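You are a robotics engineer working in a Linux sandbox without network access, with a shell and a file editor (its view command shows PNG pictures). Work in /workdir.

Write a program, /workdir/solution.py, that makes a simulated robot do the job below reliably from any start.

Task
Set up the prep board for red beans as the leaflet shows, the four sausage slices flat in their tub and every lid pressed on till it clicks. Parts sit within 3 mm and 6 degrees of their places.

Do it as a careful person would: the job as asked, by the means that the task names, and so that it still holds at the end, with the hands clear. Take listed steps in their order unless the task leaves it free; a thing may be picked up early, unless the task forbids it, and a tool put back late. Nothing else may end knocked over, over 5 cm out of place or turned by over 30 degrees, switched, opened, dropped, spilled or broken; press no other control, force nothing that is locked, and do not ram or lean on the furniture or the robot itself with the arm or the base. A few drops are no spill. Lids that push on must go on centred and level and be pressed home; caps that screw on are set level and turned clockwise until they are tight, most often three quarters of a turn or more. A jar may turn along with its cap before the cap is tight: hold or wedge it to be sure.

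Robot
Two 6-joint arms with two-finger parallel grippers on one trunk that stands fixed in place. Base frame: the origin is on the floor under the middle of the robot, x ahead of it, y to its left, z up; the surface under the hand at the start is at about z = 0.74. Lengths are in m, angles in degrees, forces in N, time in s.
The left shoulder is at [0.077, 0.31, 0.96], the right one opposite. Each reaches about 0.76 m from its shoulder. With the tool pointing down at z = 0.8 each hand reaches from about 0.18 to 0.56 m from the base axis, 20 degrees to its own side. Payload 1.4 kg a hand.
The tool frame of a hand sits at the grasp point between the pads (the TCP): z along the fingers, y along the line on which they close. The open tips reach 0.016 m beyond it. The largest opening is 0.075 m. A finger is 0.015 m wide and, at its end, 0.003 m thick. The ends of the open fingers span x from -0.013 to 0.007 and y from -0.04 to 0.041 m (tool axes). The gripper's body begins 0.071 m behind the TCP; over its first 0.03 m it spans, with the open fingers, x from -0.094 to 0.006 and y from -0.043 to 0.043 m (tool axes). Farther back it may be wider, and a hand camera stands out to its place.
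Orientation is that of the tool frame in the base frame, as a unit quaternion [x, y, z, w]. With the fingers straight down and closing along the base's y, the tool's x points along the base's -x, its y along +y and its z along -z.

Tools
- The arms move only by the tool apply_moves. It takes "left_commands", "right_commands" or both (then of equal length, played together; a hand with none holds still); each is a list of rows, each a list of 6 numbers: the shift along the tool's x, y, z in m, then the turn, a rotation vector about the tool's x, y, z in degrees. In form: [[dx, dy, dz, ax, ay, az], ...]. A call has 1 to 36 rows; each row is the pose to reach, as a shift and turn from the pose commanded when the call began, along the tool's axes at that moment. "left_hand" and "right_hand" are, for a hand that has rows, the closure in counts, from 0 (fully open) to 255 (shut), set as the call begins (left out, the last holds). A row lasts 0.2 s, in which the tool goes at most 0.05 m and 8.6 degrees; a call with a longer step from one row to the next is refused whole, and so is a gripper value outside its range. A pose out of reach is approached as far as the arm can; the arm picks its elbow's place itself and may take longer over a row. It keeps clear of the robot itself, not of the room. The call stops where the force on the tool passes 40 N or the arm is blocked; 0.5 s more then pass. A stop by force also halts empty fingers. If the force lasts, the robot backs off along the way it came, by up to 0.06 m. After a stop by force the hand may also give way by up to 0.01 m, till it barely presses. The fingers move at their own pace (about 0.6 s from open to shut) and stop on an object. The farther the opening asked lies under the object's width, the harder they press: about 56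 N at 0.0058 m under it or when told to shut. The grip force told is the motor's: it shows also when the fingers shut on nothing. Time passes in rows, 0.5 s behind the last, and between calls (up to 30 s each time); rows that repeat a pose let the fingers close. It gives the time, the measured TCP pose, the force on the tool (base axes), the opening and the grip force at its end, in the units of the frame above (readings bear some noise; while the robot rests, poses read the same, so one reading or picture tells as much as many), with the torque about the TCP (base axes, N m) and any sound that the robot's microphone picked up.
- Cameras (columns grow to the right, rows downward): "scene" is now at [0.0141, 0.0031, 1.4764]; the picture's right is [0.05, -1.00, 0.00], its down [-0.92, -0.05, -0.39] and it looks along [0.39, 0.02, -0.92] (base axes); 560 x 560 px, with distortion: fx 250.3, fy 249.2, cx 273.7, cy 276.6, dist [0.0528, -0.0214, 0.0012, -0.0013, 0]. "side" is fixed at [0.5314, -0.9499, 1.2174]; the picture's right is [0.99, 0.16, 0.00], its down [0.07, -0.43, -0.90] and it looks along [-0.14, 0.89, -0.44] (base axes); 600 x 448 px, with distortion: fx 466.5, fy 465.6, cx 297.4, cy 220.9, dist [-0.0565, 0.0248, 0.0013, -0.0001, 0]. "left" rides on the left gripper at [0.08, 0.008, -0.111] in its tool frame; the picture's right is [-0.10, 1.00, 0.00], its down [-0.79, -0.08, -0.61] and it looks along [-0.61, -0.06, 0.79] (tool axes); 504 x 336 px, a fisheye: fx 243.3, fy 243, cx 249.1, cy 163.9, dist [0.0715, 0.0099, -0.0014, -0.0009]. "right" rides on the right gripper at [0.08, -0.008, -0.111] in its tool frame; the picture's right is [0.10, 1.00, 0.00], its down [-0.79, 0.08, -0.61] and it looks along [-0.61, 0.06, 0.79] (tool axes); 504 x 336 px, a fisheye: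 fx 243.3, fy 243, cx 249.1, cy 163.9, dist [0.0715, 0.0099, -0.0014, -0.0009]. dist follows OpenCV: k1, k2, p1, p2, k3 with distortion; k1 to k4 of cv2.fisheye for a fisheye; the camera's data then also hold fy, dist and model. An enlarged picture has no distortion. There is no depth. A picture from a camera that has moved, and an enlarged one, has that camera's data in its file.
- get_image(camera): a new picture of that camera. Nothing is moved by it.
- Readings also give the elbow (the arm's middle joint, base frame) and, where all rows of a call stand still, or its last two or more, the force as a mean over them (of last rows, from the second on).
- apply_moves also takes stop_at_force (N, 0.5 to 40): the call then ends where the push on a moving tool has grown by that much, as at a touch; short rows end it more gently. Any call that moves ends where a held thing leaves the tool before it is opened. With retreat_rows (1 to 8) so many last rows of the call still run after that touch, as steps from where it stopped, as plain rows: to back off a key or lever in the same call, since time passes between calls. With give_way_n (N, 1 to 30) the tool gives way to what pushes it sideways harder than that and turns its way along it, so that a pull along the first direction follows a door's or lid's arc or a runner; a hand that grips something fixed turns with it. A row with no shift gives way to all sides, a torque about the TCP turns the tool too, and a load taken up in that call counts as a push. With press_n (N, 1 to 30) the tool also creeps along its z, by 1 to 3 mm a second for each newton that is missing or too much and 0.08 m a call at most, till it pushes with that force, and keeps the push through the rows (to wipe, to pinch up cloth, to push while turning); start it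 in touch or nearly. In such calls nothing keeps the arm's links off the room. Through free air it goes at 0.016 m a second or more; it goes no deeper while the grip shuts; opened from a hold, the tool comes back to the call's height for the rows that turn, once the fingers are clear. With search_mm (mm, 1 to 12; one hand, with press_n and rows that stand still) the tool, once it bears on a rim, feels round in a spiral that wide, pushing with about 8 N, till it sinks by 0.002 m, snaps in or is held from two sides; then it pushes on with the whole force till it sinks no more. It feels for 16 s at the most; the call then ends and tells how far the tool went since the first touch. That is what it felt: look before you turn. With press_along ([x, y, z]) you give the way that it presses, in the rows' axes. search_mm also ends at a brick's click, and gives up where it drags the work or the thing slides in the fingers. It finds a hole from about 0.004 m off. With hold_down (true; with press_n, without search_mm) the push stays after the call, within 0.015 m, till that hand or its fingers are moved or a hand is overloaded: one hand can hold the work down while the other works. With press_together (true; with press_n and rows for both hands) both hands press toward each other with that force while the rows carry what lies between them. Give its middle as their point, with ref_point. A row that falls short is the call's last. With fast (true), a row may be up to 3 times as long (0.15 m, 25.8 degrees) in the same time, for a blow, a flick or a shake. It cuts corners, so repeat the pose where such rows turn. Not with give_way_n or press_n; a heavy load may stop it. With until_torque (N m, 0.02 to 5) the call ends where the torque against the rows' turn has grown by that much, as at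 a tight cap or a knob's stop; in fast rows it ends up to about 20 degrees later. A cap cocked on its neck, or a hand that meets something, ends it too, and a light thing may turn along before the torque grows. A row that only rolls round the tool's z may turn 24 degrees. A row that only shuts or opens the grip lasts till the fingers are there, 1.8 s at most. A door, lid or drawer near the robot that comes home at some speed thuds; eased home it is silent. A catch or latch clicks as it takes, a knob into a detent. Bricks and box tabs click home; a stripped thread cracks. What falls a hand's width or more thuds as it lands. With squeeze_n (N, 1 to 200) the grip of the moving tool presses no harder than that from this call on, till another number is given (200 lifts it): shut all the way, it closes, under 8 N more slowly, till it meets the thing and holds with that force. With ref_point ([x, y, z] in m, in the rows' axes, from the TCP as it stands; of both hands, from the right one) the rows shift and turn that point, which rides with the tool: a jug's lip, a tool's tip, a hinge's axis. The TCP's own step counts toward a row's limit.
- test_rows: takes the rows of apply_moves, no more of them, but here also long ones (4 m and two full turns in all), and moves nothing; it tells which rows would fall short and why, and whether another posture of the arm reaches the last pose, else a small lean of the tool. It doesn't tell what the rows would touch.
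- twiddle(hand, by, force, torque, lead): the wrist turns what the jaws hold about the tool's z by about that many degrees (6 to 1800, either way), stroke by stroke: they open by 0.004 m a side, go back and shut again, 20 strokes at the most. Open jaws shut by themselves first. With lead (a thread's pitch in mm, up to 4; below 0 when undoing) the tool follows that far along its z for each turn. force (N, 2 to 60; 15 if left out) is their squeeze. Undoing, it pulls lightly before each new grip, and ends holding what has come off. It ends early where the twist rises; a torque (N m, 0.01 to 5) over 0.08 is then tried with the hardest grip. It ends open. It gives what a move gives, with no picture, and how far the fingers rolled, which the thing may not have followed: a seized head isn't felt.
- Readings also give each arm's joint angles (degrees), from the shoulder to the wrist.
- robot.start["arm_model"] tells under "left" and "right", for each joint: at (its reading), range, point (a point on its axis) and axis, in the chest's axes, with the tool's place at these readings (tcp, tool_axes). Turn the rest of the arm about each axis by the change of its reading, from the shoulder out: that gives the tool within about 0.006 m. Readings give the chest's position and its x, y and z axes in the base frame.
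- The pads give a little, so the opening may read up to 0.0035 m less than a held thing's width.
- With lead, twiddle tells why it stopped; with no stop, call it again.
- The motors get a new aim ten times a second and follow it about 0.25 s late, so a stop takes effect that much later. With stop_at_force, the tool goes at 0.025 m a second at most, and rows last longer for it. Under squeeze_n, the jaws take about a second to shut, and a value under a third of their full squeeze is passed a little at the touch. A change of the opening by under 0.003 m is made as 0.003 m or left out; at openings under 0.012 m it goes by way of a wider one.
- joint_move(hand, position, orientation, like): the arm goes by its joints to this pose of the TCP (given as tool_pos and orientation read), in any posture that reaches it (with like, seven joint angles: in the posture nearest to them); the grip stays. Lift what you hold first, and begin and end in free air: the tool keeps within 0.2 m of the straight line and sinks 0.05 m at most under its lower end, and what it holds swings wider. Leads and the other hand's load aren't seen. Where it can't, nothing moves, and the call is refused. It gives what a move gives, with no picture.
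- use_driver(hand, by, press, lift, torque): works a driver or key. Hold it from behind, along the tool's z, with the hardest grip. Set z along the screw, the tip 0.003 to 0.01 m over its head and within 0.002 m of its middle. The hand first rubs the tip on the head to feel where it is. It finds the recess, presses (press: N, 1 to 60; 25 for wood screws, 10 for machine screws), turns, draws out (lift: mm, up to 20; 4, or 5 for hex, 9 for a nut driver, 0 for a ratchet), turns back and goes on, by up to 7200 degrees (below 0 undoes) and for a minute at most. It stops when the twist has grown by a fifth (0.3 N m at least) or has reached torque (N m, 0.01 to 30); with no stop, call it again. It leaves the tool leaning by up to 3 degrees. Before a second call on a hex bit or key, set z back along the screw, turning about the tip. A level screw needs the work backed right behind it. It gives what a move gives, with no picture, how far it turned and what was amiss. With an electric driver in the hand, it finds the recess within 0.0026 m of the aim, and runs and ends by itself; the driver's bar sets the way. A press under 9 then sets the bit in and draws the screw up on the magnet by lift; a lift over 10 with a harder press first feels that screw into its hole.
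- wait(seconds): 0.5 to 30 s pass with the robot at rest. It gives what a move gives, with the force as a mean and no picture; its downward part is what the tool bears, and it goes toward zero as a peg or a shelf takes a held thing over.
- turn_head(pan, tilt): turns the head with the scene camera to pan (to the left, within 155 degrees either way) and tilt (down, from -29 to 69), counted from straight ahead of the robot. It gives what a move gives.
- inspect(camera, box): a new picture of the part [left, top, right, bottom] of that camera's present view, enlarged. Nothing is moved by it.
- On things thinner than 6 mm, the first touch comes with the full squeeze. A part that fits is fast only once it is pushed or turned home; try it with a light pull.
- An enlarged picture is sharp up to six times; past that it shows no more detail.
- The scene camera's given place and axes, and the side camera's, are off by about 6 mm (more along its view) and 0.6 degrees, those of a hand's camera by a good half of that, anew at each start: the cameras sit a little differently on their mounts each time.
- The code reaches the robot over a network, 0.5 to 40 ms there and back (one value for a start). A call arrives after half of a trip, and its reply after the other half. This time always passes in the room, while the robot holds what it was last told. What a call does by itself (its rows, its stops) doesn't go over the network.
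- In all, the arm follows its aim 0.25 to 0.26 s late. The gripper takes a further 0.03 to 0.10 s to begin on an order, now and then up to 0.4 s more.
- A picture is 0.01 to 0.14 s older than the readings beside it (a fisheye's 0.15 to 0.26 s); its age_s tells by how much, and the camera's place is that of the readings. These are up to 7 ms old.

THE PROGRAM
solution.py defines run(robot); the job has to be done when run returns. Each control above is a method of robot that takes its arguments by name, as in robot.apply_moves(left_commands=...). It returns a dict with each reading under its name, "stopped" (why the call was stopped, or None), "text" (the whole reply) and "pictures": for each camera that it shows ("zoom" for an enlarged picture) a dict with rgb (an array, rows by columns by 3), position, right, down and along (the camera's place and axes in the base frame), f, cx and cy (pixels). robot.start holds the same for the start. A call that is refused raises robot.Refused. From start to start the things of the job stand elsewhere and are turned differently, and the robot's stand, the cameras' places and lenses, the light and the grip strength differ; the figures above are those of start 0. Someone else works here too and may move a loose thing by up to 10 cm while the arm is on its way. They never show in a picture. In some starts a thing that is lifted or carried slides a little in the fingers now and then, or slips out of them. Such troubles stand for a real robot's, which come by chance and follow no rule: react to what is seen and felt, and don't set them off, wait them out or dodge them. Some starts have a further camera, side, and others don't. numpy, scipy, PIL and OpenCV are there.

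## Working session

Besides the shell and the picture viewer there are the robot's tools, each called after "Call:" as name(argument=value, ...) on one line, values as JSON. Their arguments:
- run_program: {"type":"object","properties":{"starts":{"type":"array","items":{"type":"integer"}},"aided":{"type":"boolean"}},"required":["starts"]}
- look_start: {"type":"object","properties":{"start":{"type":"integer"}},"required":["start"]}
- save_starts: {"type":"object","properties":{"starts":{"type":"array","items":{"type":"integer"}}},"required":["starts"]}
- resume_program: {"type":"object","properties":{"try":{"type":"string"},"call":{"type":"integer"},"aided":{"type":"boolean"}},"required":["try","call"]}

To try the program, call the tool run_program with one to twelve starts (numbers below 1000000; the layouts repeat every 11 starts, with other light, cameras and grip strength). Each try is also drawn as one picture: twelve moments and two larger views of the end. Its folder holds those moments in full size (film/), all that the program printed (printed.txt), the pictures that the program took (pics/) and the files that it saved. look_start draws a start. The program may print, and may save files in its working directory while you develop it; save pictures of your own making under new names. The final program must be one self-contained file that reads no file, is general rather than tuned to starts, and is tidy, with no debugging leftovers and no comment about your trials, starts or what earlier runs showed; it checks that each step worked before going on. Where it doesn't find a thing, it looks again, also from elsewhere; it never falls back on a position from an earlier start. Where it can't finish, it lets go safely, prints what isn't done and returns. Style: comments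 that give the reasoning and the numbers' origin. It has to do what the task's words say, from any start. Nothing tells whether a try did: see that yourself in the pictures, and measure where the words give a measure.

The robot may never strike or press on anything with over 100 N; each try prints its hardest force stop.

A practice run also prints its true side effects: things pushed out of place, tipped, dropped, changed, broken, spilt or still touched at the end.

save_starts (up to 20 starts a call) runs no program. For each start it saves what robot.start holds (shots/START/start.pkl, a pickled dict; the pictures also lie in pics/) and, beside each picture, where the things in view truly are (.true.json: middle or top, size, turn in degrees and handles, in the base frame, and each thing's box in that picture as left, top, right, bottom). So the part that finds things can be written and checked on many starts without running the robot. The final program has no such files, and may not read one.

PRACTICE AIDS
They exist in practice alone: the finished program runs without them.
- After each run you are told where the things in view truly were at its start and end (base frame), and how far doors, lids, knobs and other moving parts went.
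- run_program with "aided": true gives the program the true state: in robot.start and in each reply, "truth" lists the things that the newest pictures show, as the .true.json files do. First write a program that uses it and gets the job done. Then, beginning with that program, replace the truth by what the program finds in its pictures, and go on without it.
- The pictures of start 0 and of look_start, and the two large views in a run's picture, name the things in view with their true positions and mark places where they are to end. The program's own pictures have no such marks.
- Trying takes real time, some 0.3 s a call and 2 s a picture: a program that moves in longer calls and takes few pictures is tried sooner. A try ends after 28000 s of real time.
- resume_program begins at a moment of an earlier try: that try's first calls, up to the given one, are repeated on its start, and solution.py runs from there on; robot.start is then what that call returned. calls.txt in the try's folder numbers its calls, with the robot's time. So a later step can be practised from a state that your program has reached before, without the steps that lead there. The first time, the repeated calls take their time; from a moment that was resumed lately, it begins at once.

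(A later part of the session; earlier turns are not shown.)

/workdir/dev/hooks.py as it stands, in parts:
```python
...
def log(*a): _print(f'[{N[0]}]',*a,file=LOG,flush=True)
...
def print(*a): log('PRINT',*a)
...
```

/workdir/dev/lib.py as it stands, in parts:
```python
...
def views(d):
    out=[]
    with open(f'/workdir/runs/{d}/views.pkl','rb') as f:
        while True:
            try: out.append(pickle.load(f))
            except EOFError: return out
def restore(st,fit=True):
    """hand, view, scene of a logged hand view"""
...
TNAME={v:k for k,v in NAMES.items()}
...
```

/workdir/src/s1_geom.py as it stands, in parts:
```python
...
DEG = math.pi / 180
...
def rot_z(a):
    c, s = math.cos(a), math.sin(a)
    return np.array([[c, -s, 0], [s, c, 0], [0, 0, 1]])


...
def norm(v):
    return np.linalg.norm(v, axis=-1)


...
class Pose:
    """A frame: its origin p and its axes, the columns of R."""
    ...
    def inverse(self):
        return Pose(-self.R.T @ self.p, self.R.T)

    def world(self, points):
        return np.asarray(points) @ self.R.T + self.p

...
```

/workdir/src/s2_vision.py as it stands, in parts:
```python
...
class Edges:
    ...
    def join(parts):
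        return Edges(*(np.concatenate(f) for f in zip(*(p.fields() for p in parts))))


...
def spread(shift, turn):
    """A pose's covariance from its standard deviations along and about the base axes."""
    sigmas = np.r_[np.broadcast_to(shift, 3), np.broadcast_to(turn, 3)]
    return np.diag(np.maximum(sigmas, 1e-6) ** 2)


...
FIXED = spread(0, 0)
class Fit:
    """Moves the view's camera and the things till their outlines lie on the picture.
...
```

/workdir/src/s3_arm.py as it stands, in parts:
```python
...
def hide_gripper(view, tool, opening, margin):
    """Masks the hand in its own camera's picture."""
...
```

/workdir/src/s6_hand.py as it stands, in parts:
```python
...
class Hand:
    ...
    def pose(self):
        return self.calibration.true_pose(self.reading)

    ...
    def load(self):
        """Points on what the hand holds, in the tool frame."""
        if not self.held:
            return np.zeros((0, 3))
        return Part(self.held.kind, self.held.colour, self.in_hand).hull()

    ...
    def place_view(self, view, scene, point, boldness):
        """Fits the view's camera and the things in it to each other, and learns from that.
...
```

```bash
cd /workdir/dev; python3 - <<'E'
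import pickle,numpy as np
np.set_printoptions(precision=1,suppress=True,linewidth=220)
rows=pickle.load(open('drops.pkl','rb')); A=[]
for i,r in enumerate(rows[-70:]):
    c,s=np.cos(r['h']),np.sin(r['h']); R=np.array([[c,s,0],[-s,c,0],[0,0,1]])
    S=[(n,R@np.array(e[:3])) for n,e in r['sends']]
    if i%4==0: print(r['d'][-12:],r['tilt'],' '.join(f'{n}:{e}' for n,e in S[-5:]))
    A.append([*S[-2][1],*(S[-1][1]-S[-2][1])])
A=np.array(A); print(A.mean(0),A.std(0),[np.corrcoef(A[:,i],A[:,3+i])[0,1] for i in range(3)])
E
```

```text
/040_start75 10 1:[1.3 0.2 0.4] 1:[-1.3 -0.4 -1.4] 1:[-1.  -0.1 -1.2] 1:[-0.2  0.2  1.6] 0:[0.3 0.1 0.6]
/040_start76 29 1:[-0.6  0.6  1.8] 1:[-0.5  0.5  0.3] 1:[-1.4  1.   0.1] 1:[-0.1  0.5  0.3] 0:[1.8 0.6 0.5]
/040_start77 29 1:[ 1.1 -0.2  0.8] 1:[ 1.1 -0.2  0.9] 1:[ 1.1 -0.2  0.6] 1:[-1.1 -0.8 -2.2] 0:[-1.3 -0.5 -2.7]
/040_start78 42 1:[-1.9  0.3 -0.5] 1:[ 0.4 -0.5  0.5] 1:[-1.1 -0.2  1.1] 1:[-0.5 -0.1 -0.3] 0:[ 1.3 -0.5  0.3]
42_start9917 24 1:[ 0.9 -0.2 -0.3] 1:[ 0.9 -0.2 -0.3] 1:[ 0.6 -0.9  0.6] 1:[ 0.2 -0.3  0.1] 0:[ 0.2 -0.7  0.1]
/045_start83 29 1:[-0.7 -0.7  2.9] 1:[-0.5 -0.7  0.6] 1:[-0.4 -0.   0. ] 1:[ 0.6 -0.2  0.5] 0:[-0.6  0.4 -2. ]
/045_start90 0 1:[-0.   0.5  3.8] 1:[-0.4  0.4  1.3] 1:[-0.9  0.5  2.4] 1:[-0.5 -0.   0.2] 0:[ 0.5  0.5 -0.2]
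/051_start64 10 8:[ 0.3 -0.5  0.5] 1:[0.  0.1 1.5] 1:[-0.2 -0.4  1.3] 1:[-0.2 -0.4  0.7] 0:[ 0.6 -0.   0.5]
/051_start71 10 1:[ 1.4 -0.1  2.2] 1:[-1.8  0.2 -2.4] 1:[2.8 0.4 2.6] 1:[0.5 0.3 0. ] 0:[ 0.5  0.5 -0.1]
/051_start73 0 1:[0.2 0.2 1.2] 1:[0.2 0.3 0.7] 1:[0.6 0.5 0.5] 1:[0.4 0.1 0.2] 0:[ 0.6 -0.1  0. ]
/051_start75 10 7:[0.7 0.1 0.1] 1:[-1.1  0.3 -2.6] 1:[-0.1 -0.1 -0.8] 1:[0.5 0.1 0.3] 0:[ 0.2 -0.2 -0.6]
/052_start66 29 1:[ 2.5 -0.6  3.3] 1:[ 0.8 -0.4  1.4] 1:[-0.3 -0.1  0.2] 1:[-0.5  0.2  1. ] 0:[-0.4 -0.3 -0.1]
/052_start67 38 1:[-1.5 -0.  -1.4] 1:[2.1 0.  2.4] 1:[-1.3 -0.  -3. ] 1:[ 0.3 -0.7 -1. ] 0:[ 0.3 -0.5 -1.9]
/052_start69 38 1:[-0.7 -0.6  1.4] 1:[0.2 0.4 0.2] 1:[-0.   1.1  0.7] 1:[-0.   0.4  0.2] 0:[0.4 0.2 0.2]
/052_start70 34 1:[1.2 0.2 0.7] 1:[1.2 0.2 0.7] 1:[ 0.2 -0.  -0.7] 1:[0.3 0.3 0.7] 0:[ 0.3  1.  -0.1]
/052_start72 18 1:[-0.5 -0.3 -1.4] 1:[-0.5  0.7 -1.2] 1:[-0.2  0.5 -0.8] 1:[0.2 0.1 0.8] 0:[1.1 0.2 0.4]
/052_start74 18 1:[-0.3 -0.9  0.7] 1:[-0.1 -0.9  0.6] 1:[ 0.1 -0.2 -0.2] 1:[-0.  -0.6  0.5] 0:[-0.1 -0.1 -0.8]
/052_start74 10 1:[-1.1 -0.1 -2.1] 1:[-0.   0.5 -1.1] 1:[ 1.1  0.1 -0.7] 1:[ 0.6  0.  -0.7] 0:[ 0.5  0.8 -1.1]
[ 0.1 -0.1  0.1  0.3  0.1 -0.4] [0.5 0.3 0.9 0.8 0.4 1.1] [np.float64(-0.03331942623544574), np.float64(-0.2638331025728986), np.float64(-0.3124394355328332)]
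```

```bash
cd /workdir/dev; cat > h6.py <<'E'
from lib import *
import sys,re,os
part=int(sys.argv[1])
for d in sorted(glob.glob('/workdir/runs/0[345]*'))[part::2]:
    if not os.path.exists(d+'/views.pkl'): continue
    ns={}
    for l in open(d+'/log.txt'):
        m=re.match(r'\[(\d+)\] +held (.*?) ([\d.]+) (SUSPECT \[.*?\])? ?change (\[.*?\]).*?est-true (\[.*?\])',l)
        if m and (m[4] or float(m[3])<.7 or np.linalg.norm(eval(m[5])[:3])>4 or np.abs(eval(m[5])[3:]).max()>3): ns[int(m[1])]=np.array(eval(m[6]))
    if not ns: continue
    for st in views(os.path.basename(d)):
        if st['n'] not in ns or st['held'] is None: continue
        h,v,sc,_=restore(st,False); h.place_view(v,sc,st['point'],8)
        p,tool=h.held,v.pose@h.mount.inverse(); v.usable[:]=1; hide_gripper(v,tool,h.opening,0.012); axes=np.kron(np.eye(2),tool.R)
        b=[t for t in st['truth'] if t['name']=='prep board']
        c=[t for t in st['truth'] if t['name']==TNAME.get((p.kind,p.colour),'tub lid')]
        if not b or not c: continue
        M=sc.board.pose@Pose(np.array(b[0]['centre'])+[0,0,.011],rot_z(b[0]['yaw']*DEG)).inverse()
        def attempt(slide,turn,reach):
            p.pose=tool@h.in_hand
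            fit=Fit(v,{p:axes@spread((slide,min(slide,.001),slide),(.4*DEG,turn,.4*DEG))@axes.T},sc.things,FIXED,reach)
            return round(float(fit.support[p]),2),fit.points_on_edge,round(min(norm(M.world(t['centre'])-p.middle) for t in c)*1e3,1),round(norm((tool@h.in_hand).p-p.pose.p)*1e3,1)
        a=attempt(.0018,.8*DEG,0); s=max(attempt(.004,5*DEG,2*DEG),attempt(.008,12*DEG,5*DEG),key=lambda x:x[0])
        if a[0]<.7 and s[0]>max(.55,a[0]+.15): print(d[-11:],st['n'],p,'base',*a,'slid',*s,'ratio',round(s[1]/max(a[1],1),2),'BETTER' if s[2]<a[2]-1 else 'worse' if s[2]>a[2]+1 else '',flush=True)
E
export OMP_NUM_THREADS=1 OPENBLAS_NUM_THREADS=1; time (python3 h6.py 0 >a.out & python3 h6.py 1 >b.out; wait); cat a.out b.out | awk '{for(i=1;i<=NF;i++) if($i=="ratio") print $(i+1),$0}' | sort -n | cut -d' ' -f2- | cut -c1-120
```

```text
032_start50 506 orange jar base 0.69 45 1.9 12.8 slid 0.9 44 1.2 14.7 ratio 0.98 
032_start46 667 yellow jar base 0.64 42 2.6 12.3 slid 0.9 45 2.0 14.5 ratio 1.07 
032_start46 669 yellow jar base 0.55 36 3.0 2.2 slid 0.81 43 1.4 4.4 ratio 1.19 BETTER
040_start70 515 black jar base 0.63 34 2.0 0.7 slid 0.81 42 5.3 2.3 ratio 1.24 worse
032_start50 574 brown jar base 0.62 33 2.3 2.8 slid 0.82 42 10.9 8.2 ratio 1.27 worse
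035_start53 235 sausage slice base 0.62 25 1.5 2.7 slid 0.78 32 1.5 2.8 ratio 1.28 
038_start62 345 white lid base 0.66 25 2.8 0.8 slid 0.82 32 2.3 4.7 ratio 1.28 
040_start72 513 brown jar base 0.53 28 6.1 3.4 slid 0.72 36 5.0 4.7 ratio 1.29 BETTER
037_start58 577 yellow jar base 0.49 26 1.3 1.2 slid 0.66 35 2.8 1.8 ratio 1.35 worse
040_start70 147 yellow tub base 0.66 49 1.1 1.3 slid 0.92 66 0.2 2.2 ratio 1.35 
035_start53 342 green lid base 0.64 25 1.3 2.6 slid 0.87 34 3.2 0.6 ratio 1.36 worse
052_start74 115 sausage slice base 0.59 24 1.9 2.2 slid 0.79 33 3.3 3.7 ratio 1.38 worse
032_start46 665 yellow jar base 0.48 32 3.3 9.3 slid 0.9 45 0.8 15.2 ratio 1.41 BETTER
2_start9917 499 brown jar base 0.51 25 0.9 0.8 slid 0.71 36 6.0 9.5 ratio 1.44 worse
032_start45 420 sausage slice base 0.53 27 12.7 2.4 slid 0.85 41 0.9 12.9 ratio 1.52 BETTER
038_start62 311 green lid base 0.61 25 1.9 2.1 slid 0.95 39 3.5 3.5 ratio 1.56 worse
032_start45 418 sausage slice base 0.47 24 12.3 2.3 slid 0.76 38 2.7 10.6 ratio 1.58 BETTER
038_start62 313 green lid base 0.61 25 1.3 2.2 slid 0.98 40 2.5 3.3 ratio 1.6 worse
035_start52 519 brown jar base 0.51 18 1.4 0.4 slid 0.83 29 1.7 2.9 ratio 1.61 
035_start52 521 brown jar base 0.51 18 2.1 0.4 slid 0.83 29 2.2 2.9 ratio 1.61 
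052_start74 119 sausage slice base 0.54 22 2.0 2.1 slid 0.86 37 8.8 10.5 ratio 1.68 worse
037_start56 415 white lid base 0.33 14 2.1 1.2 slid 0.65 24 1.7 3.4 ratio 1.71 
039_start67 73 white tub base 0.41 32 7.4 3.2 slid 0.76 55 0.3 4.5 ratio 1.72 BETTER
052_start74 117 sausage slice base 0.51 21 2.6 2.7 slid 0.88 37 8.6 9.0 ratio 1.76 worse
035_start53 129 green tub base 0.55 41 6.8 1.6 slid 0.91 74 0.7 6.5 ratio 1.8 BETTER
032_start46 614 orange jar base 0.46 26 3.2 2.9 slid 0.82 47 1.5 3.1 ratio 1.81 BETTER
035_start53 127 green tub base 0.52 39 5.8 1.6 slid 0.88 71 0.9 6.5 ratio 1.82 BETTER
038_start62 309 green lid base 0.45 19 3.3 2.3 slid 0.81 35 8.7 7.4 ratio 1.84 worse
039_start67 75 white tub base 0.38 29 7.5 3.1 slid 0.78 56 0.3 4.5 ratio 1.93 BETTER
037_start56 417 white lid base 0.21 9 2.8 1.5 slid 0.59 24 1.1 3.2 ratio 2.67 BETTER
040_start74 226 sausage slice base 0.25 13 5.4 1.9 slid 0.93 43 2.6 4.2 ratio 3.31 BETTER
032_start47 177 sausage slice base 0.23 12 5.9 1.6 slid 0.93 40 2.3 3.9 ratio 3.33 BETTER
032_start47 179 sausage slice base 0.23 12 5.5 1.6 slid 0.98 43 3.0 4.0 ratio 3.58 BETTER
040_start74 228 sausage slice base 0.21 11 5.2 1.8 slid 0.91 42 3.1 4.5 ratio 3.82 BETTER
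037_start56 419 white lid base 0.12 5 3.6 0.9 slid 0.66 27 1.0 3.1 ratio 5.4 BETTER
040_start68 300 green lid base 0.12 5 5.5 1.2 slid 0.72 28 0.5 4.7 ratio 5.6 BETTER
040_start68 302 green lid base 0.1 4 3.9 0.6 slid 0.64 25 1.1 4.6 ratio 6.25 BETTER
/036_start5 171 white lid base 0.09 3 6.4 1.6 slid 0.67 28 1.9 9.0 ratio 9.33 BETTER
real	0m31.888s
user	0m56.103s
sys	0m1.197s
```

```bash
cd /workdir; ls; wc -l src/*.py; ls dev | head -100; md5sum solution.py dev/final_046.py
```

```text
dev
k0.py
pics
runs
shots
solution.py
src
src_bak1
src_bak2
src_bak3
src_bak4
src_bak5
src_bak6
src_bak7
start0
   121 src/s1_geom.py
   546 src/s2_vision.py
   210 src/s3_arm.py
   474 src/s4_find.py
   578 src/s5_plan.py
   324 src/s6_hand.py
   565 src/s7_job.py
  2818 total
a.out
a1.py
a10.py
a11.py
a12.py
a13.py
a14.py
a15.py
a16.py
a17.py
a18.py
a19.py
a2.py
a20.py
a21.py
a22.py
a23.py
a24.py
a25.py
a26.py
a27.py
a28.py
a3.py
a4.py
a5.py
a6.py
a7.py
a8.py
a9.py
b.out
b1.py
b2.py
b3.py
b4.pkl
b4.py
b5.py
b6.py
b7.py
base0.py
c.out
c1.py
c2.py
c3.py
c4.py
cal3.pkl
d.out
drops.pkl
ds.sh
e1.py
e10.py
e2.py
e3.py
e4.py
e5.py
e6.py
e7.py
e9.py
ed.py
ex.pkl
f1.py
f1a.out
f1b.out
final_041.py
final_046.py
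fs.sh
g1.py
g2.py
g3.py
g4.py
g5.py
g6.py
g7.py
g8.py
h1.py
h2.py
h3.py
h4.py
h4_0.pkl
h4_1.pkl
h5.py
h6.py
held.pkl
hooks.py
k0.out
k1.out
k1.py
k2.py
k2a.out
k2b.out
k3.py
k3a.out
k4.py
k7.txt
km4.txt
l1.py
l2.py
l3.py
l4.py
l5.py
l6.py
40b1b92d13ce4b0ce954d7d4f6e06008  solution.py
c57c4eaa79da446b6573f0d2b5886876  dev/final_046.py
```

```bash
cd /workdir; cat src/s7*.py
```

```text
# ---------------------------------------------------------------------------
# The job
# ---------------------------------------------------------------------------

# Push fits take up to about 25 N; the robot stops by itself at 40 N.
LID_FORCE = 32
# Enough for the fingertips to carry a part along on the table, and short of denting a slice.
DRAG_FORCE = {'lid': 5, 'slice': 3.3}
NUDGE_FORCE = 2.3
# If all goes well, a part takes up to four moves: two stopovers, placing and pressing.
MOST_MOVES, MOST_MENDS, MOST_DRAGS, MOST_NUDGES, MOST_SETBACKS = 20, 20, 4, 8, 30


class Job:

    def __init__(self, robot):
        self.robot = robot
        self.scene = Scene()
        self.hands = [Hand(robot, side) for side in SIDES]
        self.out = None  # the hand that is over the table
        self.stance = None  # the last one that it took up
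        self.eye = None  # the head camera's true pose
        # A fit to a picture that shows nothing of its things fails with a ValueError.
        self.troubles = (Trouble, robot.Refused, ValueError)
        self.moves, self.mends, self.drags, self.rescues, self.presses = (collections.Counter() for _ in range(5))

    # --- Getting about -----------------------------------------------------

    def travel(self, hand, goal, opening=None):
        """Brings a hand above goal, the other one out of its way first."""
        if self.out not in (None, hand):
            self.park()
        self.out = hand
        route = plan_route(hand, goal, Room(self.scene, [hand.held]))
        if not route:
            raise Trouble(f'the {hand.side} hand has no free way to {goal.p.round(3)}')
        here = hand.pose
        height = route[0].p[2] - here.p[2]
        if height > 0.002:
            # Slowly out of the narrow first, and the fingers move only once they are clear.
            hand.follow([here.shifted(UP * min(rise, height)) for rise in (0.004, 0.01, 0.02, 0.04)] + route[:1],
                        rest=0)
        hand.arrive(route[1:], opening)

    def park(self):
        if self.out:
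            self.travel(self.out, parked(self.out.side))
            self.out = None

    # --- Looking -----------------------------------------------------------

    def head_view(self):
        """The head's whole picture, and a sharper one of the table made of three enlargements."""
        robot = self.robot
        whole = View(robot.get_image(camera='scene')['pictures']['scene'], self.eye)
        pictures = []
        for y in (0.41, 0, -0.41):
            corners = whole.project(np.array([(x, y + dy, z) for x, z in ((0.22, TABLE_Z), (0.83, 0.8))
                                              for dy in (-0.27, 0.27)]))
            box = np.r_[np.maximum(corners.min(0), 0), np.minimum(corners.max(0), whole.size)]
            pictures.append(robot.inspect(camera='scene', box=[int(v) for v in box])['pictures']['zoom'])
        return whole, stitch(pictures, self.eye)

    def first_survey(self):
        scene = self.scene
        for hand in self.hands:
            hand.send(joint_sweep(hand.side, hand.reading, parked(hand.side)), FULL_OPENING)
        for pan, tilt in ((0, 58), (0, 50), (10, 62), (-10, 62)):
            self.robot.turn_head(pan=pan, tilt=tilt)
            self.robot.wait(seconds=0.5)
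            whole, view = self.head_view()
            table = table_tone(view)
            # The head camera's stated pose is worst along its line of sight.
            scene.board = find_board(view, table, spread((0.006, 0.006, 0.012), 0.5 * DEG))
            if scene.board:
                self.eye = whole.pose = view.pose
                scene.leaflet, scene.wall = find_leaflet(view, table), find_wall(whole)
                return scene.search(view, tidy=True)
        raise Trouble('the prep board is not to be seen')

    def survey(self, least=CLEAR_FIND):
        self.park()
        _, view = self.head_view()
        for part in self.scene.review(view):
            # Among the others on the board the head may miss it, so a hand looks closer.
            if part not in self.scene.placed or not self.confirm(part):
                self.scene.forget(part)
        self.scene.search(view, least=least)

    def stand_over(self, hand, azimuth, distance, z, turn, tilt):
        """Brings the hand over the table and returns the point under it. Angles count toward its own side."""
        mirror = SIDES[hand.side] * DEG
        point = arm_base(hand.side) * (1, 1, 0) + rot_z(azimuth * mirror) @ (distance, 0, z)
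        self.travel(hand, Pose(point, tool_axes((azimuth + turn) * mirror, tilt * DEG)), FULL_OPENING)
        return np.r_[point[:2], TABLE_Z]

    def calibrate(self, hand):
        """Three views from unlike postures tell the joints' errors apart."""
        for posture in ((-35, 0.40, 0.93, 0, 15), (-30, 0.42, 0.90, 40, 10), (-15, 0.48, 0.90, -25, 35)):
            point = self.stand_over(hand, *posture)
            hand.see_fingers(hand.picture(hand.pose.p, 100))
            hand.place_view(hand.picture(), self.scene, point, 8)

    def seek(self, part):
        """Looks for a part with the head, then with the hands, which see behind things."""
        if part.kind == 'slice':
            self.peek()
        self.survey(least=0.15)
        for turn, hand, azimuth in itertools.product((0, -40, 40), self.hands, (-40, -15, 10)):
            if part.pose is not None:
                return
            point = self.stand_over(hand, azimuth, 0.38, 0.97, turn, 20)
            view = hand.picture()
            hand.place_view(view, self.scene, point, 8)
            self.scene.search(view)

    def look(self, hand, target, point, half=140):
        """Takes a picture round a point, where the target has to be unless it is hidden, and learns from it."""
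        for boldness in (5, 10, 10):
            view = hand.picture(point, half) if half else hand.picture()
            fit = hand.place_view(view, self.scene, point, boldness)
            there = target is None or fit and (fit.support[target] > 0.3 or fit.seen[target] < 0.12)
            jar, support = target, fit and target and fit.support[target] * (fit.seen[target] > 0.3)
            if hand.held:
                jar, support = hand.held, hand.see_held(view, self.scene)
            if support and support > 0.55 and jar.kind == 'jar' and not (jar.fallen or hand.suspected):
                read_label(view, jar, self.scene.things)
            if there and not hand.suspected:
                break
            # From a little higher there are other things in front and behind.
            hand.follow([hand.pose.shifted(UP * 0.02)], rest=5)
        hand.suspected = None
        if not there:
            raise Trouble(f'the {target} is not where it was')
        return view

    def reach_for(self, part):
        """Brings an empty hand over a part that is in its place; returns a stance with the fingertips on it."""
        scene = self.scene
        room = Room(scene, [part, scene.host(part)] + scene.slices)
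        options = by_cost(Stance(hand, Hold(part, tilt, 0.0, 0.0), part.pose.p, room, -2 * part.radius)
                          for hand in self.hands for tilt in TILTS if tilt > 0)
        if not options:
            raise Trouble(f'no hand gets at the {part}')
        stance = self.stance = min(options, key=lambda option: option.cost + 0.3 * (option.hand is not self.out))
        self.travel(stance.hand, stance.tool(part.pose.p).shifted(UP * 0.035), FULL_OPENING)
        return stance

    def examine(self, part):
        """Fits a part that is in its place to the view of a hand over it.

        Returns the hand's stance and the share of the part's outline that agrees."""
        scene, stance = self.scene, self.reach_for(part)
        view = self.look(stance.hand, scene.board, part.top)
        poses, doubt = [part.pose], part.doubt
        if part.kind == 'lid' and part not in scene.clicked:
            # Set on over 3 mm off, a lid rides on the rim with one side, and leans 12 degrees to the other.
            poses += [part.pose.nudged(np.r_[0.004 * low + 0.002 * UP, 12 * DEG * axis]) for low, axis in zip(*ring(8))]
            doubt = spread(0.0012, (1.5 * DEG, 1.5 * DEG, 0))
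        fits = []
        for part.pose in poses:
            fits.append((Fit(view, {part: doubt}, scene.things, FIXED, 0).support[part], part.pose))
        support, part.pose = max(fits, key=lambda pair: pair[0] - 0.3 * pair[1].lean)
        return stance, support

    def confirm(self, part):
        """Whether a part is in its place. Shadows and its neighbours may spoil much of its outline."""
        return self.examine(part)[1] > 0.25

    def peek(self):
        """Looks down into the slices' tub, and brings the record of what it holds in line with that."""
        scene, tub = self.scene, self.scene.tubs[-1]
        plan = plan_peek(self.hands, scene, tub, self.out)
        if not plan:
            raise Trouble(f'no hand can look into the {tub}')
        hand, tool = plan
        self.travel(hand, tool, FULL_OPENING)
        self.look(hand, tub, tub.top, 0)
        count = scene.see_stack(self.look(hand, tub, tub.top, 60))
        inside = [part for part in scene.placed if part.kind == 'slice']
        if count < len(inside):
            scene.forget(inside[-1])
            raise Trouble(f'a {inside[-1]} does not lie flat in its tub')
        # One that was lost on the way may have fallen in.
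        for part in [part for part in scene.slices if part.pose is None][:count - len(inside)]:
            part.pose, part.unsure = Pose(), False
            scene.placed.append(part)
        scene.anchor()

    def inspect(self, part):
        """Makes out how a part lies that has been dropped or has given trouble."""
        scene, near = self.scene, part.middle
        # Along its axis, the camera sees one of its ends.
        along = np.abs(np.cos(HEADINGS - direction(part.pose.R[:, 2]))) * math.sin(part.pose.lean)
        stance = plan_look(self.hands, scene, part, 2 * along)
        part.unsure = False
        if not stance:
            return
        stance.blame()
        self.travel(stance.hand, stance.tool(part.spot), FULL_OPENING)
        scene.forget(part)
        self.look(stance.hand, None, near, 0)
        if not scene.make_out(self.look(stance.hand, None, near), part, near):
            part.pose, part.unsure = None, True
            part.mirages.append(near)

    def find_label(self, jar):
        """Looks at a jar from where an end of its label is likeliest to show, till it has been seen.

        Returns whether that could be done."""
        while not jar.label_known:
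            chance = np.mean([shows_label_end(direction(jar.pose.R @ middle)) for middle in jar.label_middles()], 0)
            for heading in jar.label_looks:
                chance[np.abs(wrap(HEADINGS - heading)) < 25 * DEG] = 0
            stance = plan_look(self.hands, self.scene, jar, np.where(chance > 0.2, 3 * chance, -math.inf))
            if not stance:
                return False
            jar.label_looks.append(stance.heading)
            self.travel(stance.hand, stance.tool(jar.spot), FULL_OPENING)
            self.look(stance.hand, jar, jar.middle, 0)
            self.look(stance.hand, jar, jar.middle, 70)
        return True

    # --- Handling ----------------------------------------------------------

    def take(self, stance):
        hand, hold, part = stance.hand, stance.hold, stance.hold.part
        self.stance = stance
        self.travel(hand, hold.grasp(stance.heading), stance.opening)
        for half in (0, 140, 140, 140):
            self.look(hand, part, part.middle, half)
            hover = hold.grasp(stance.heading).shifted(UP * (hold.depth + 0.012))
            if half and norm(hover.p - hand.pose.p) < 0.005:
                break
            hand.settle(hover, 0.003, rest=3)
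        grasp = hold.grasp(stance.heading)
        hand.settle(grasp.shifted(UP * (hold.depth + 0.005)), 0.0018)
        if hand.settle(grasp, 0.0015, 0.005, stop_at_force=8) > min(0.009, 0.45 * hold.depth):
            raise Trouble(f'the fingers did not get down round the {part}')
        if not hand.close_on(part, hold.width):
            hand.grip(stance.opening)
            raise Trouble(f'the fingers did not close on the {part}')

    def line_up(self, hand, target, aim, height):
        """Brings the hand to this height over the pose aim(), which pictures of the target refine."""
        self.travel(hand, aim())
        self.look(hand, target, aim().world(hand.in_hand.p), 0)
        for _ in range(3):
            hand.settle(aim().shifted(UP * (height + 0.006)), 0.003, rest=3)
            self.look(hand, target, aim().world(hand.in_hand.p))
            miss = hand.held.pose.step_to(aim() @ hand.in_hand)
            if norm(miss[:2]) < 0.004 and norm(miss[3:5]) < 2.5 * DEG:
                break
        hand.settle(aim().shifted(UP * height), 0.0009, CREEP)
        return aim()

    def let_go(self, stance):
        hand, part = stance.hand, stance.hand.held
        if hand.has_lost_hold():
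            raise Trouble(f'the {part} has left the fingers')
        hand.grip(stance.opening)
        part.pose, hand.held = hand.pose @ hand.in_hand, None
        # Each grasp turns a jar by a degree or two.
        part.doubt_label(0.1)

    def set_down(self, stance):
        hand, part = stance.hand, stance.hand.held
        self.travel(hand, hand.carrying(stance, stance.spot))
        self.look(hand, None, stance.spot, 0)
        down = hand.carrying(stance, stance.spot)
        hand.settle(down.shifted(UP * 0.012), 0.002)
        hand.lower(down, 5)
        self.let_go(stance)
        part.pose = part.resting(np.r_[part.spot[:2], TABLE_Z], part.pose.R)
        part.doubt, part.unsure = on_table(0.003), isinstance(stance.hold, Clasp)

    def seat(self, stance):
        hand, part, scene = stance.hand, stance.hand.held, self.scene
        planned = stance.heading

        def aim():
            if self.minds_label(part):
                axes = hand.carrying(stance, stance.spot).R @ hand.in_hand.R
                stance.heading += scene.label_turn(part, axes)
                if abs(stance.heading - planned) > 15 * DEG:
                    raise Trouble(f'the label of the {part} is not where it was thought to be')
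            return hand.carrying(stance, scene.board.seat(part))

        for _ in range(3):
            if hand.lower(self.line_up(hand, scene.board, aim, Board.DEPTH + 0.004), 8) < Board.DEPTH / 2:
                return self.let_go(stance)
        raise Trouble(f'the {part} does not go into its recess')

    def fill_in(self, stance):
        hand = stance.hand
        tub = self.scene.host(hand.held)
        # The stack can be shifted only as a whole, so where it has landed off the axis, the next slice follows it.
        middle, _ = enclose(self.scene.stack)
        offset = at_most(middle - at_most(middle, 0.0015), 0.003)
        down = self.line_up(hand, tub, lambda: hand.carrying(stance, tub.top + offset), 0.005)
        # Opened inside the tub's mouth, the fingertips would take hold of it.
        tips = down.world([(x, y, TIP) for x in (-0.0045, 0.007) for y in (-0.02, 0.02)])[:, 2].min()
        hand.settle(down.shifted(UP * (tub.top[2] + 0.0045 - tips)), 0.0009, CREEP)
        self.let_go(stance)
        if hand.opening < stance.opening - 0.002:
            hand.grip(hand.opening - 0.006)

    def check_slice(self, part):
        """Looks how a slice has landed in its tub. After the last one, the stack is centred."""
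        scene = self.scene
        self.peek()
        inside = [other for other in scene.placed if other.kind == 'slice']
        if len(inside) < len(scene.slices) or self.centre_stack(inside[-1]):
            scene.checked = inside
        else:
            self.moves[part] = MOST_MOVES

    def centre_stack(self, top):
        """Nudges the stack by its top slice till all of it lies on the tub's axis; returns whether it does."""
        scene, tub = self.scene, self.scene.host(top)
        slack = 0.001  # what the tub's play and the give of the arm take away from a nudge
        for tries in range(MOST_NUDGES):
            middle, radius = enclose(scene.stack)
            # Of the 3 mm allowed, 0.8 are left for the tub's own play, but less with each nudge that didn't do.
            if norm(scene.stack).max() < max(0.0022 + 0.0001 * tries, radius + 0.0003):
                break
            stance, ahead = self.reach_for(top), -unit(middle)
            self.look(stance.hand, tub, tub.top)
            stance.hand.grip(0, squeeze_n=40)
            # Pressed behind its middle, the stack slides rather than tips.
            foot = np.r_[(tub.top + middle - 0.004 * ahead)[:2], top.pose.p[2]]
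            stance.hand.nudge(stance.tool(foot), slack * ahead - middle, NUDGE_FORCE)
            self.peek()
            slack = np.clip(slack - 0.6 * enclose(scene.stack)[0] @ ahead, 0, 0.004)
        return norm(scene.stack).max() < 0.003

    def put_on(self, stance):
        hand, lid, scene = stance.hand, stance.hand.held, self.scene
        clicks = hand.clicks
        down = self.line_up(hand, scene.host(lid), lambda: hand.carrying(stance, scene.goal(lid)), LID_RESTING + 0.003)
        hand.lower(down, 6)
        self.let_go(stance)
        self.presses[lid] = 0
        if hand.clicks > clicks:
            scene.clicked.append(lid)

    def press_home(self, lid):
        """Presses on the lid's middle with the shut fingertips; held by its rim, it would slip first."""
        scene = self.scene
        self.presses[lid] += 1
        tries = self.presses[lid]
        stance, support = self.examine(lid)
        if support < 0.35 and tries == 1:
            raise Trouble(f'the {lid} is not to be seen on its tub')
        askew = lid.pose.lean > 5 * DEG
        if tries > (2 if askew else 3):
            # It is taken off and put on anew.
            scene.placed.remove(lid)
            lid.doubt = spread(0.002, (2 * DEG, 2 * DEG, 0))
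            return
        hand, clicks = stance.hand, stance.hand.clicks
        touch, top = stance.tool(scene.goal(lid)), stance.tool(lid.pose.p)
        hand.grip(0, squeeze_n=40)
        hand.settle(touch.shifted(UP * 0.01), 0.0015)
        try:
            if askew:
                # Drawn toward its high side, it drops over the rim.
                high = -unit(lid.pose.R[:, 2] * (1, 1, 0))
                hand.stroke([top] + [top.shifted(0.012 * rot_z(veer * DEG) @ high) for veer in (0, 50, -50)], 4)
                if tries == 1:
                    return  # It is looked at again before it is pressed.
            elif tries > 1:
                hand.stroke([touch] + [touch.shifted(0.012 * radial) for radial in ring(8)[0]] + [touch], 2.5)
            hand.press(touch, LID_FORCE)
        finally:
            if hand.clicks > clicks:
                scene.clicked.append(lid)
            scene.anchor()
        if lid not in scene.clicked:
            raise Trouble(f'the {lid} has not clicked')

    def draw_in(self, drag, part):
        hand = drag.hand
        self.drags[part] += 1
        self.travel(hand, drag.tool(part.pose.p, part.height), FULL_OPENING)
        self.look(hand, part, part.middle)
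        hand.grip(0, squeeze_n=40)
        on = drag.tool(part.pose.p, part.height)
        hand.settle(on.shifted(UP * 0.012), 0.002)
        hand.stroke([on.shifted(drag.pull * share) for share in np.linspace(0, 1, 6)],
                    DRAG_FORCE[part.kind] + 0.4 * self.drags[part])
        part.pose = None
        self.survey()

    # --- The order of things -----------------------------------------------

    def carry(self, move):
        scene, part = self.scene, move.pick.hold.part
        self.take(move.pick)
        if not move.put.for_good:
            return self.set_down(move.put)
        {'tub': self.seat, 'jar': self.seat, 'slice': self.fill_in, 'lid': self.put_on}[part.kind](move.put)
        scene.placed.append(part)
        scene.anchor()
        # Of the 6 degrees allowed, 1.5 are left for the error of the look.
        if self.minds_label(part) and self.find_label(part) and abs(scene.label_turn(part, part.pose.R)) > 4.5 * DEG:
            scene.placed.remove(part)
            print(f'The label of the {part} is askew.')

    def minds_label(self, part):
        """A jar is to show its label as on the leaflet. If that fails again and again, it goes in as it is."""
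        return part.kind == 'jar' and self.moves[part] < MOST_MOVES - 6

    def tidy_up(self):
        """Makes one move for a part that is not ready to be taken; returns whether there was one."""
        scene, hands = self.scene, self.hands
        for part in (part for part in scene.loose if self.mends[part] < MOST_MENDS):
            room, action = Room(scene, [part]), None
            if part.unsure:
                action = functools.partial(self.inspect, part)
            elif part.astray:
                move = (plan_righting(hands, scene, part) if part.fallen
                        else plan_fetch(stances(hands, part, part.pose.p, room), room, part))
                action = move and functools.partial(self.carry, move)
            if not action and not part.fallen:
                # From 0.68 m on, a grasp needs a straight elbow, or the camera nearly on the
                # table. Such parts are drawn in first, while little stands in the arm's way.
                drag = self.drags[part] < MOST_DRAGS and plan_drag(hands, scene, part, 0.68)
                action = drag and functools.partial(self.draw_in, drag, part)
            if action:
                self.mends[part] += 1
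                action()
                return True
        return False

    def bring_on(self, part):
        """Makes one move that brings a part nearer to its place; returns whether there was one."""
        scene, hands = self.scene, self.hands
        if not self.minds_label(part):
            move = plan_move(hands, scene, part)
        elif self.find_label(part):
            move = plan_move(hands, scene, part, scene.label_turn(part, part.pose.R))
        else:
            room = Room(scene, [part])
            move = plan_fetch(stances(hands, part, part.pose.p, room), room, part)
        if move and move.put.for_good and self.rescues[part] < 3:
            rescue = plan_rescue(hands, scene, part)
            self.rescues[part] += bool(rescue)
            move = rescue or move
        drag = not move and self.drags[part] < MOST_DRAGS and plan_drag(hands, scene, part, 0.6)
        if move:
            self.carry(move)
        elif drag:
            self.draw_in(drag, part)
        return bool(move or drag)

    def advance(self, todo):
        """Makes one move that brings one of these parts on."""
        for part in todo:
            if part in self.scene.placed:
                self.moves[part] += 1 if part.kind == 'lid' else 4
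                return self.press_home(part) if part.kind == 'lid' else self.check_slice(part)
        if self.tidy_up():
            return
        for part in (part for part in todo if part.pose is not None and not part.fallen):
            self.moves[part] += 1
            if self.bring_on(part):
                return
            self.moves[part] -= 1
        part = todo[0]
        self.moves[part] += 3
        if part.pose is None:
            return self.seek(part)
        clearing = plan_clearing(self.hands, self.scene, part)
        if not clearing:
            part.unsure = True
            raise Trouble(f'there is no way to bring the {part} to its place')
        self.carry(clearing)

    def pending(self):
        """What is left to do of the first unfinished step of the leaflet."""
        scene = self.scene
        for parts in (scene.tubs, scene.slices, scene.lids, scene.jars):
            todo = [part for part in parts if not scene.is_done(part) and self.moves[part] < MOST_MOVES
                    and scene.host(part) in scene.placed + [None]]
            if todo:
                # The hand reaches over the nearer places, so the farthest is filled first.
                return sorted(todo, key=lambda part: -min(bearing(side, scene.goal(part))[1] for side in SIDES))
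        return []

    def free_hand(self):
        """Sets down on a free place whatever the hand still holds."""
        hand = self.out
        if not hand or not hand.held:
            return
        part = hand.held
        hand.send([])
        if hand.has_lost_hold():
            hand.held, part.pose = None, None
            return
        room = Room(self.scene, [part])
        spots = free_spots(room, part)
        hold = self.stance.hold
        least = hold.cost + part.mishaps[hand.side, hold.tilt]
        # The nearest place at which the hand has ease; failing that, the nearest at all.
        for most, spot in itertools.product((least + 1, math.inf), spots[np.argsort(norm(spots - hand.pose.p))]):
            stance = Stance(hand, hold, spot, room)
            if stance.cost < most and plan_route(hand, hand.carrying(stance, spot), room):
                return self.set_down(stance)
        raise Trouble(f'there is no place to set the {part} down')

    def work(self):
        """Does the job, as far as it can be done."""
        self.first_survey()
        # The head checks on everything after each step of the leaflet, and after any trouble.
        step, setbacks, fresh = 'tub', 0, list(self.hands)
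        while setbacks < MOST_SETBACKS:
            try:
                if fresh:
                    self.calibrate(fresh.pop())
                    continue
                self.free_hand()
                todo = self.pending()
                if not todo or todo[0].kind != step:
                    self.survey()
                    todo = self.pending()
                    if not todo:
                        return
                    step = todo[0].kind
                self.advance(todo)
            except self.troubles as trouble:
                print(f'Trouble: {trouble}.')
                step, setbacks = None, setbacks + 1
                if self.stance:
                    self.stance.blame()
                    part = self.stance.hold.part
                    part.unsure = part not in self.scene.placed

    def withdraw(self):
        """Leaves the hands empty and clear of everything."""
        for _ in range(3):
            try:
                self.free_hand()
                return self.park()
            except self.troubles as trouble:
                print(f'Trouble: {trouble}.')

    def report(self):
        scene = self.scene
        for part in scene.tubs + scene.slices + scene.lids + scene.jars:
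            if not scene.is_done(part):
                last = 'has not clicked' if part.kind == 'lid' else "has not been seen on its tub's axis"
                lack = last if part in scene.placed else 'is not in its place'
                print(f'Not done: the {part} {lack}.')


def run(robot):
    job = Job(robot)
    try:
        job.work()
    except job.troubles as trouble:
        print(f'Giving up: {trouble}.')
    finally:
        job.withdraw()
        job.report()
```

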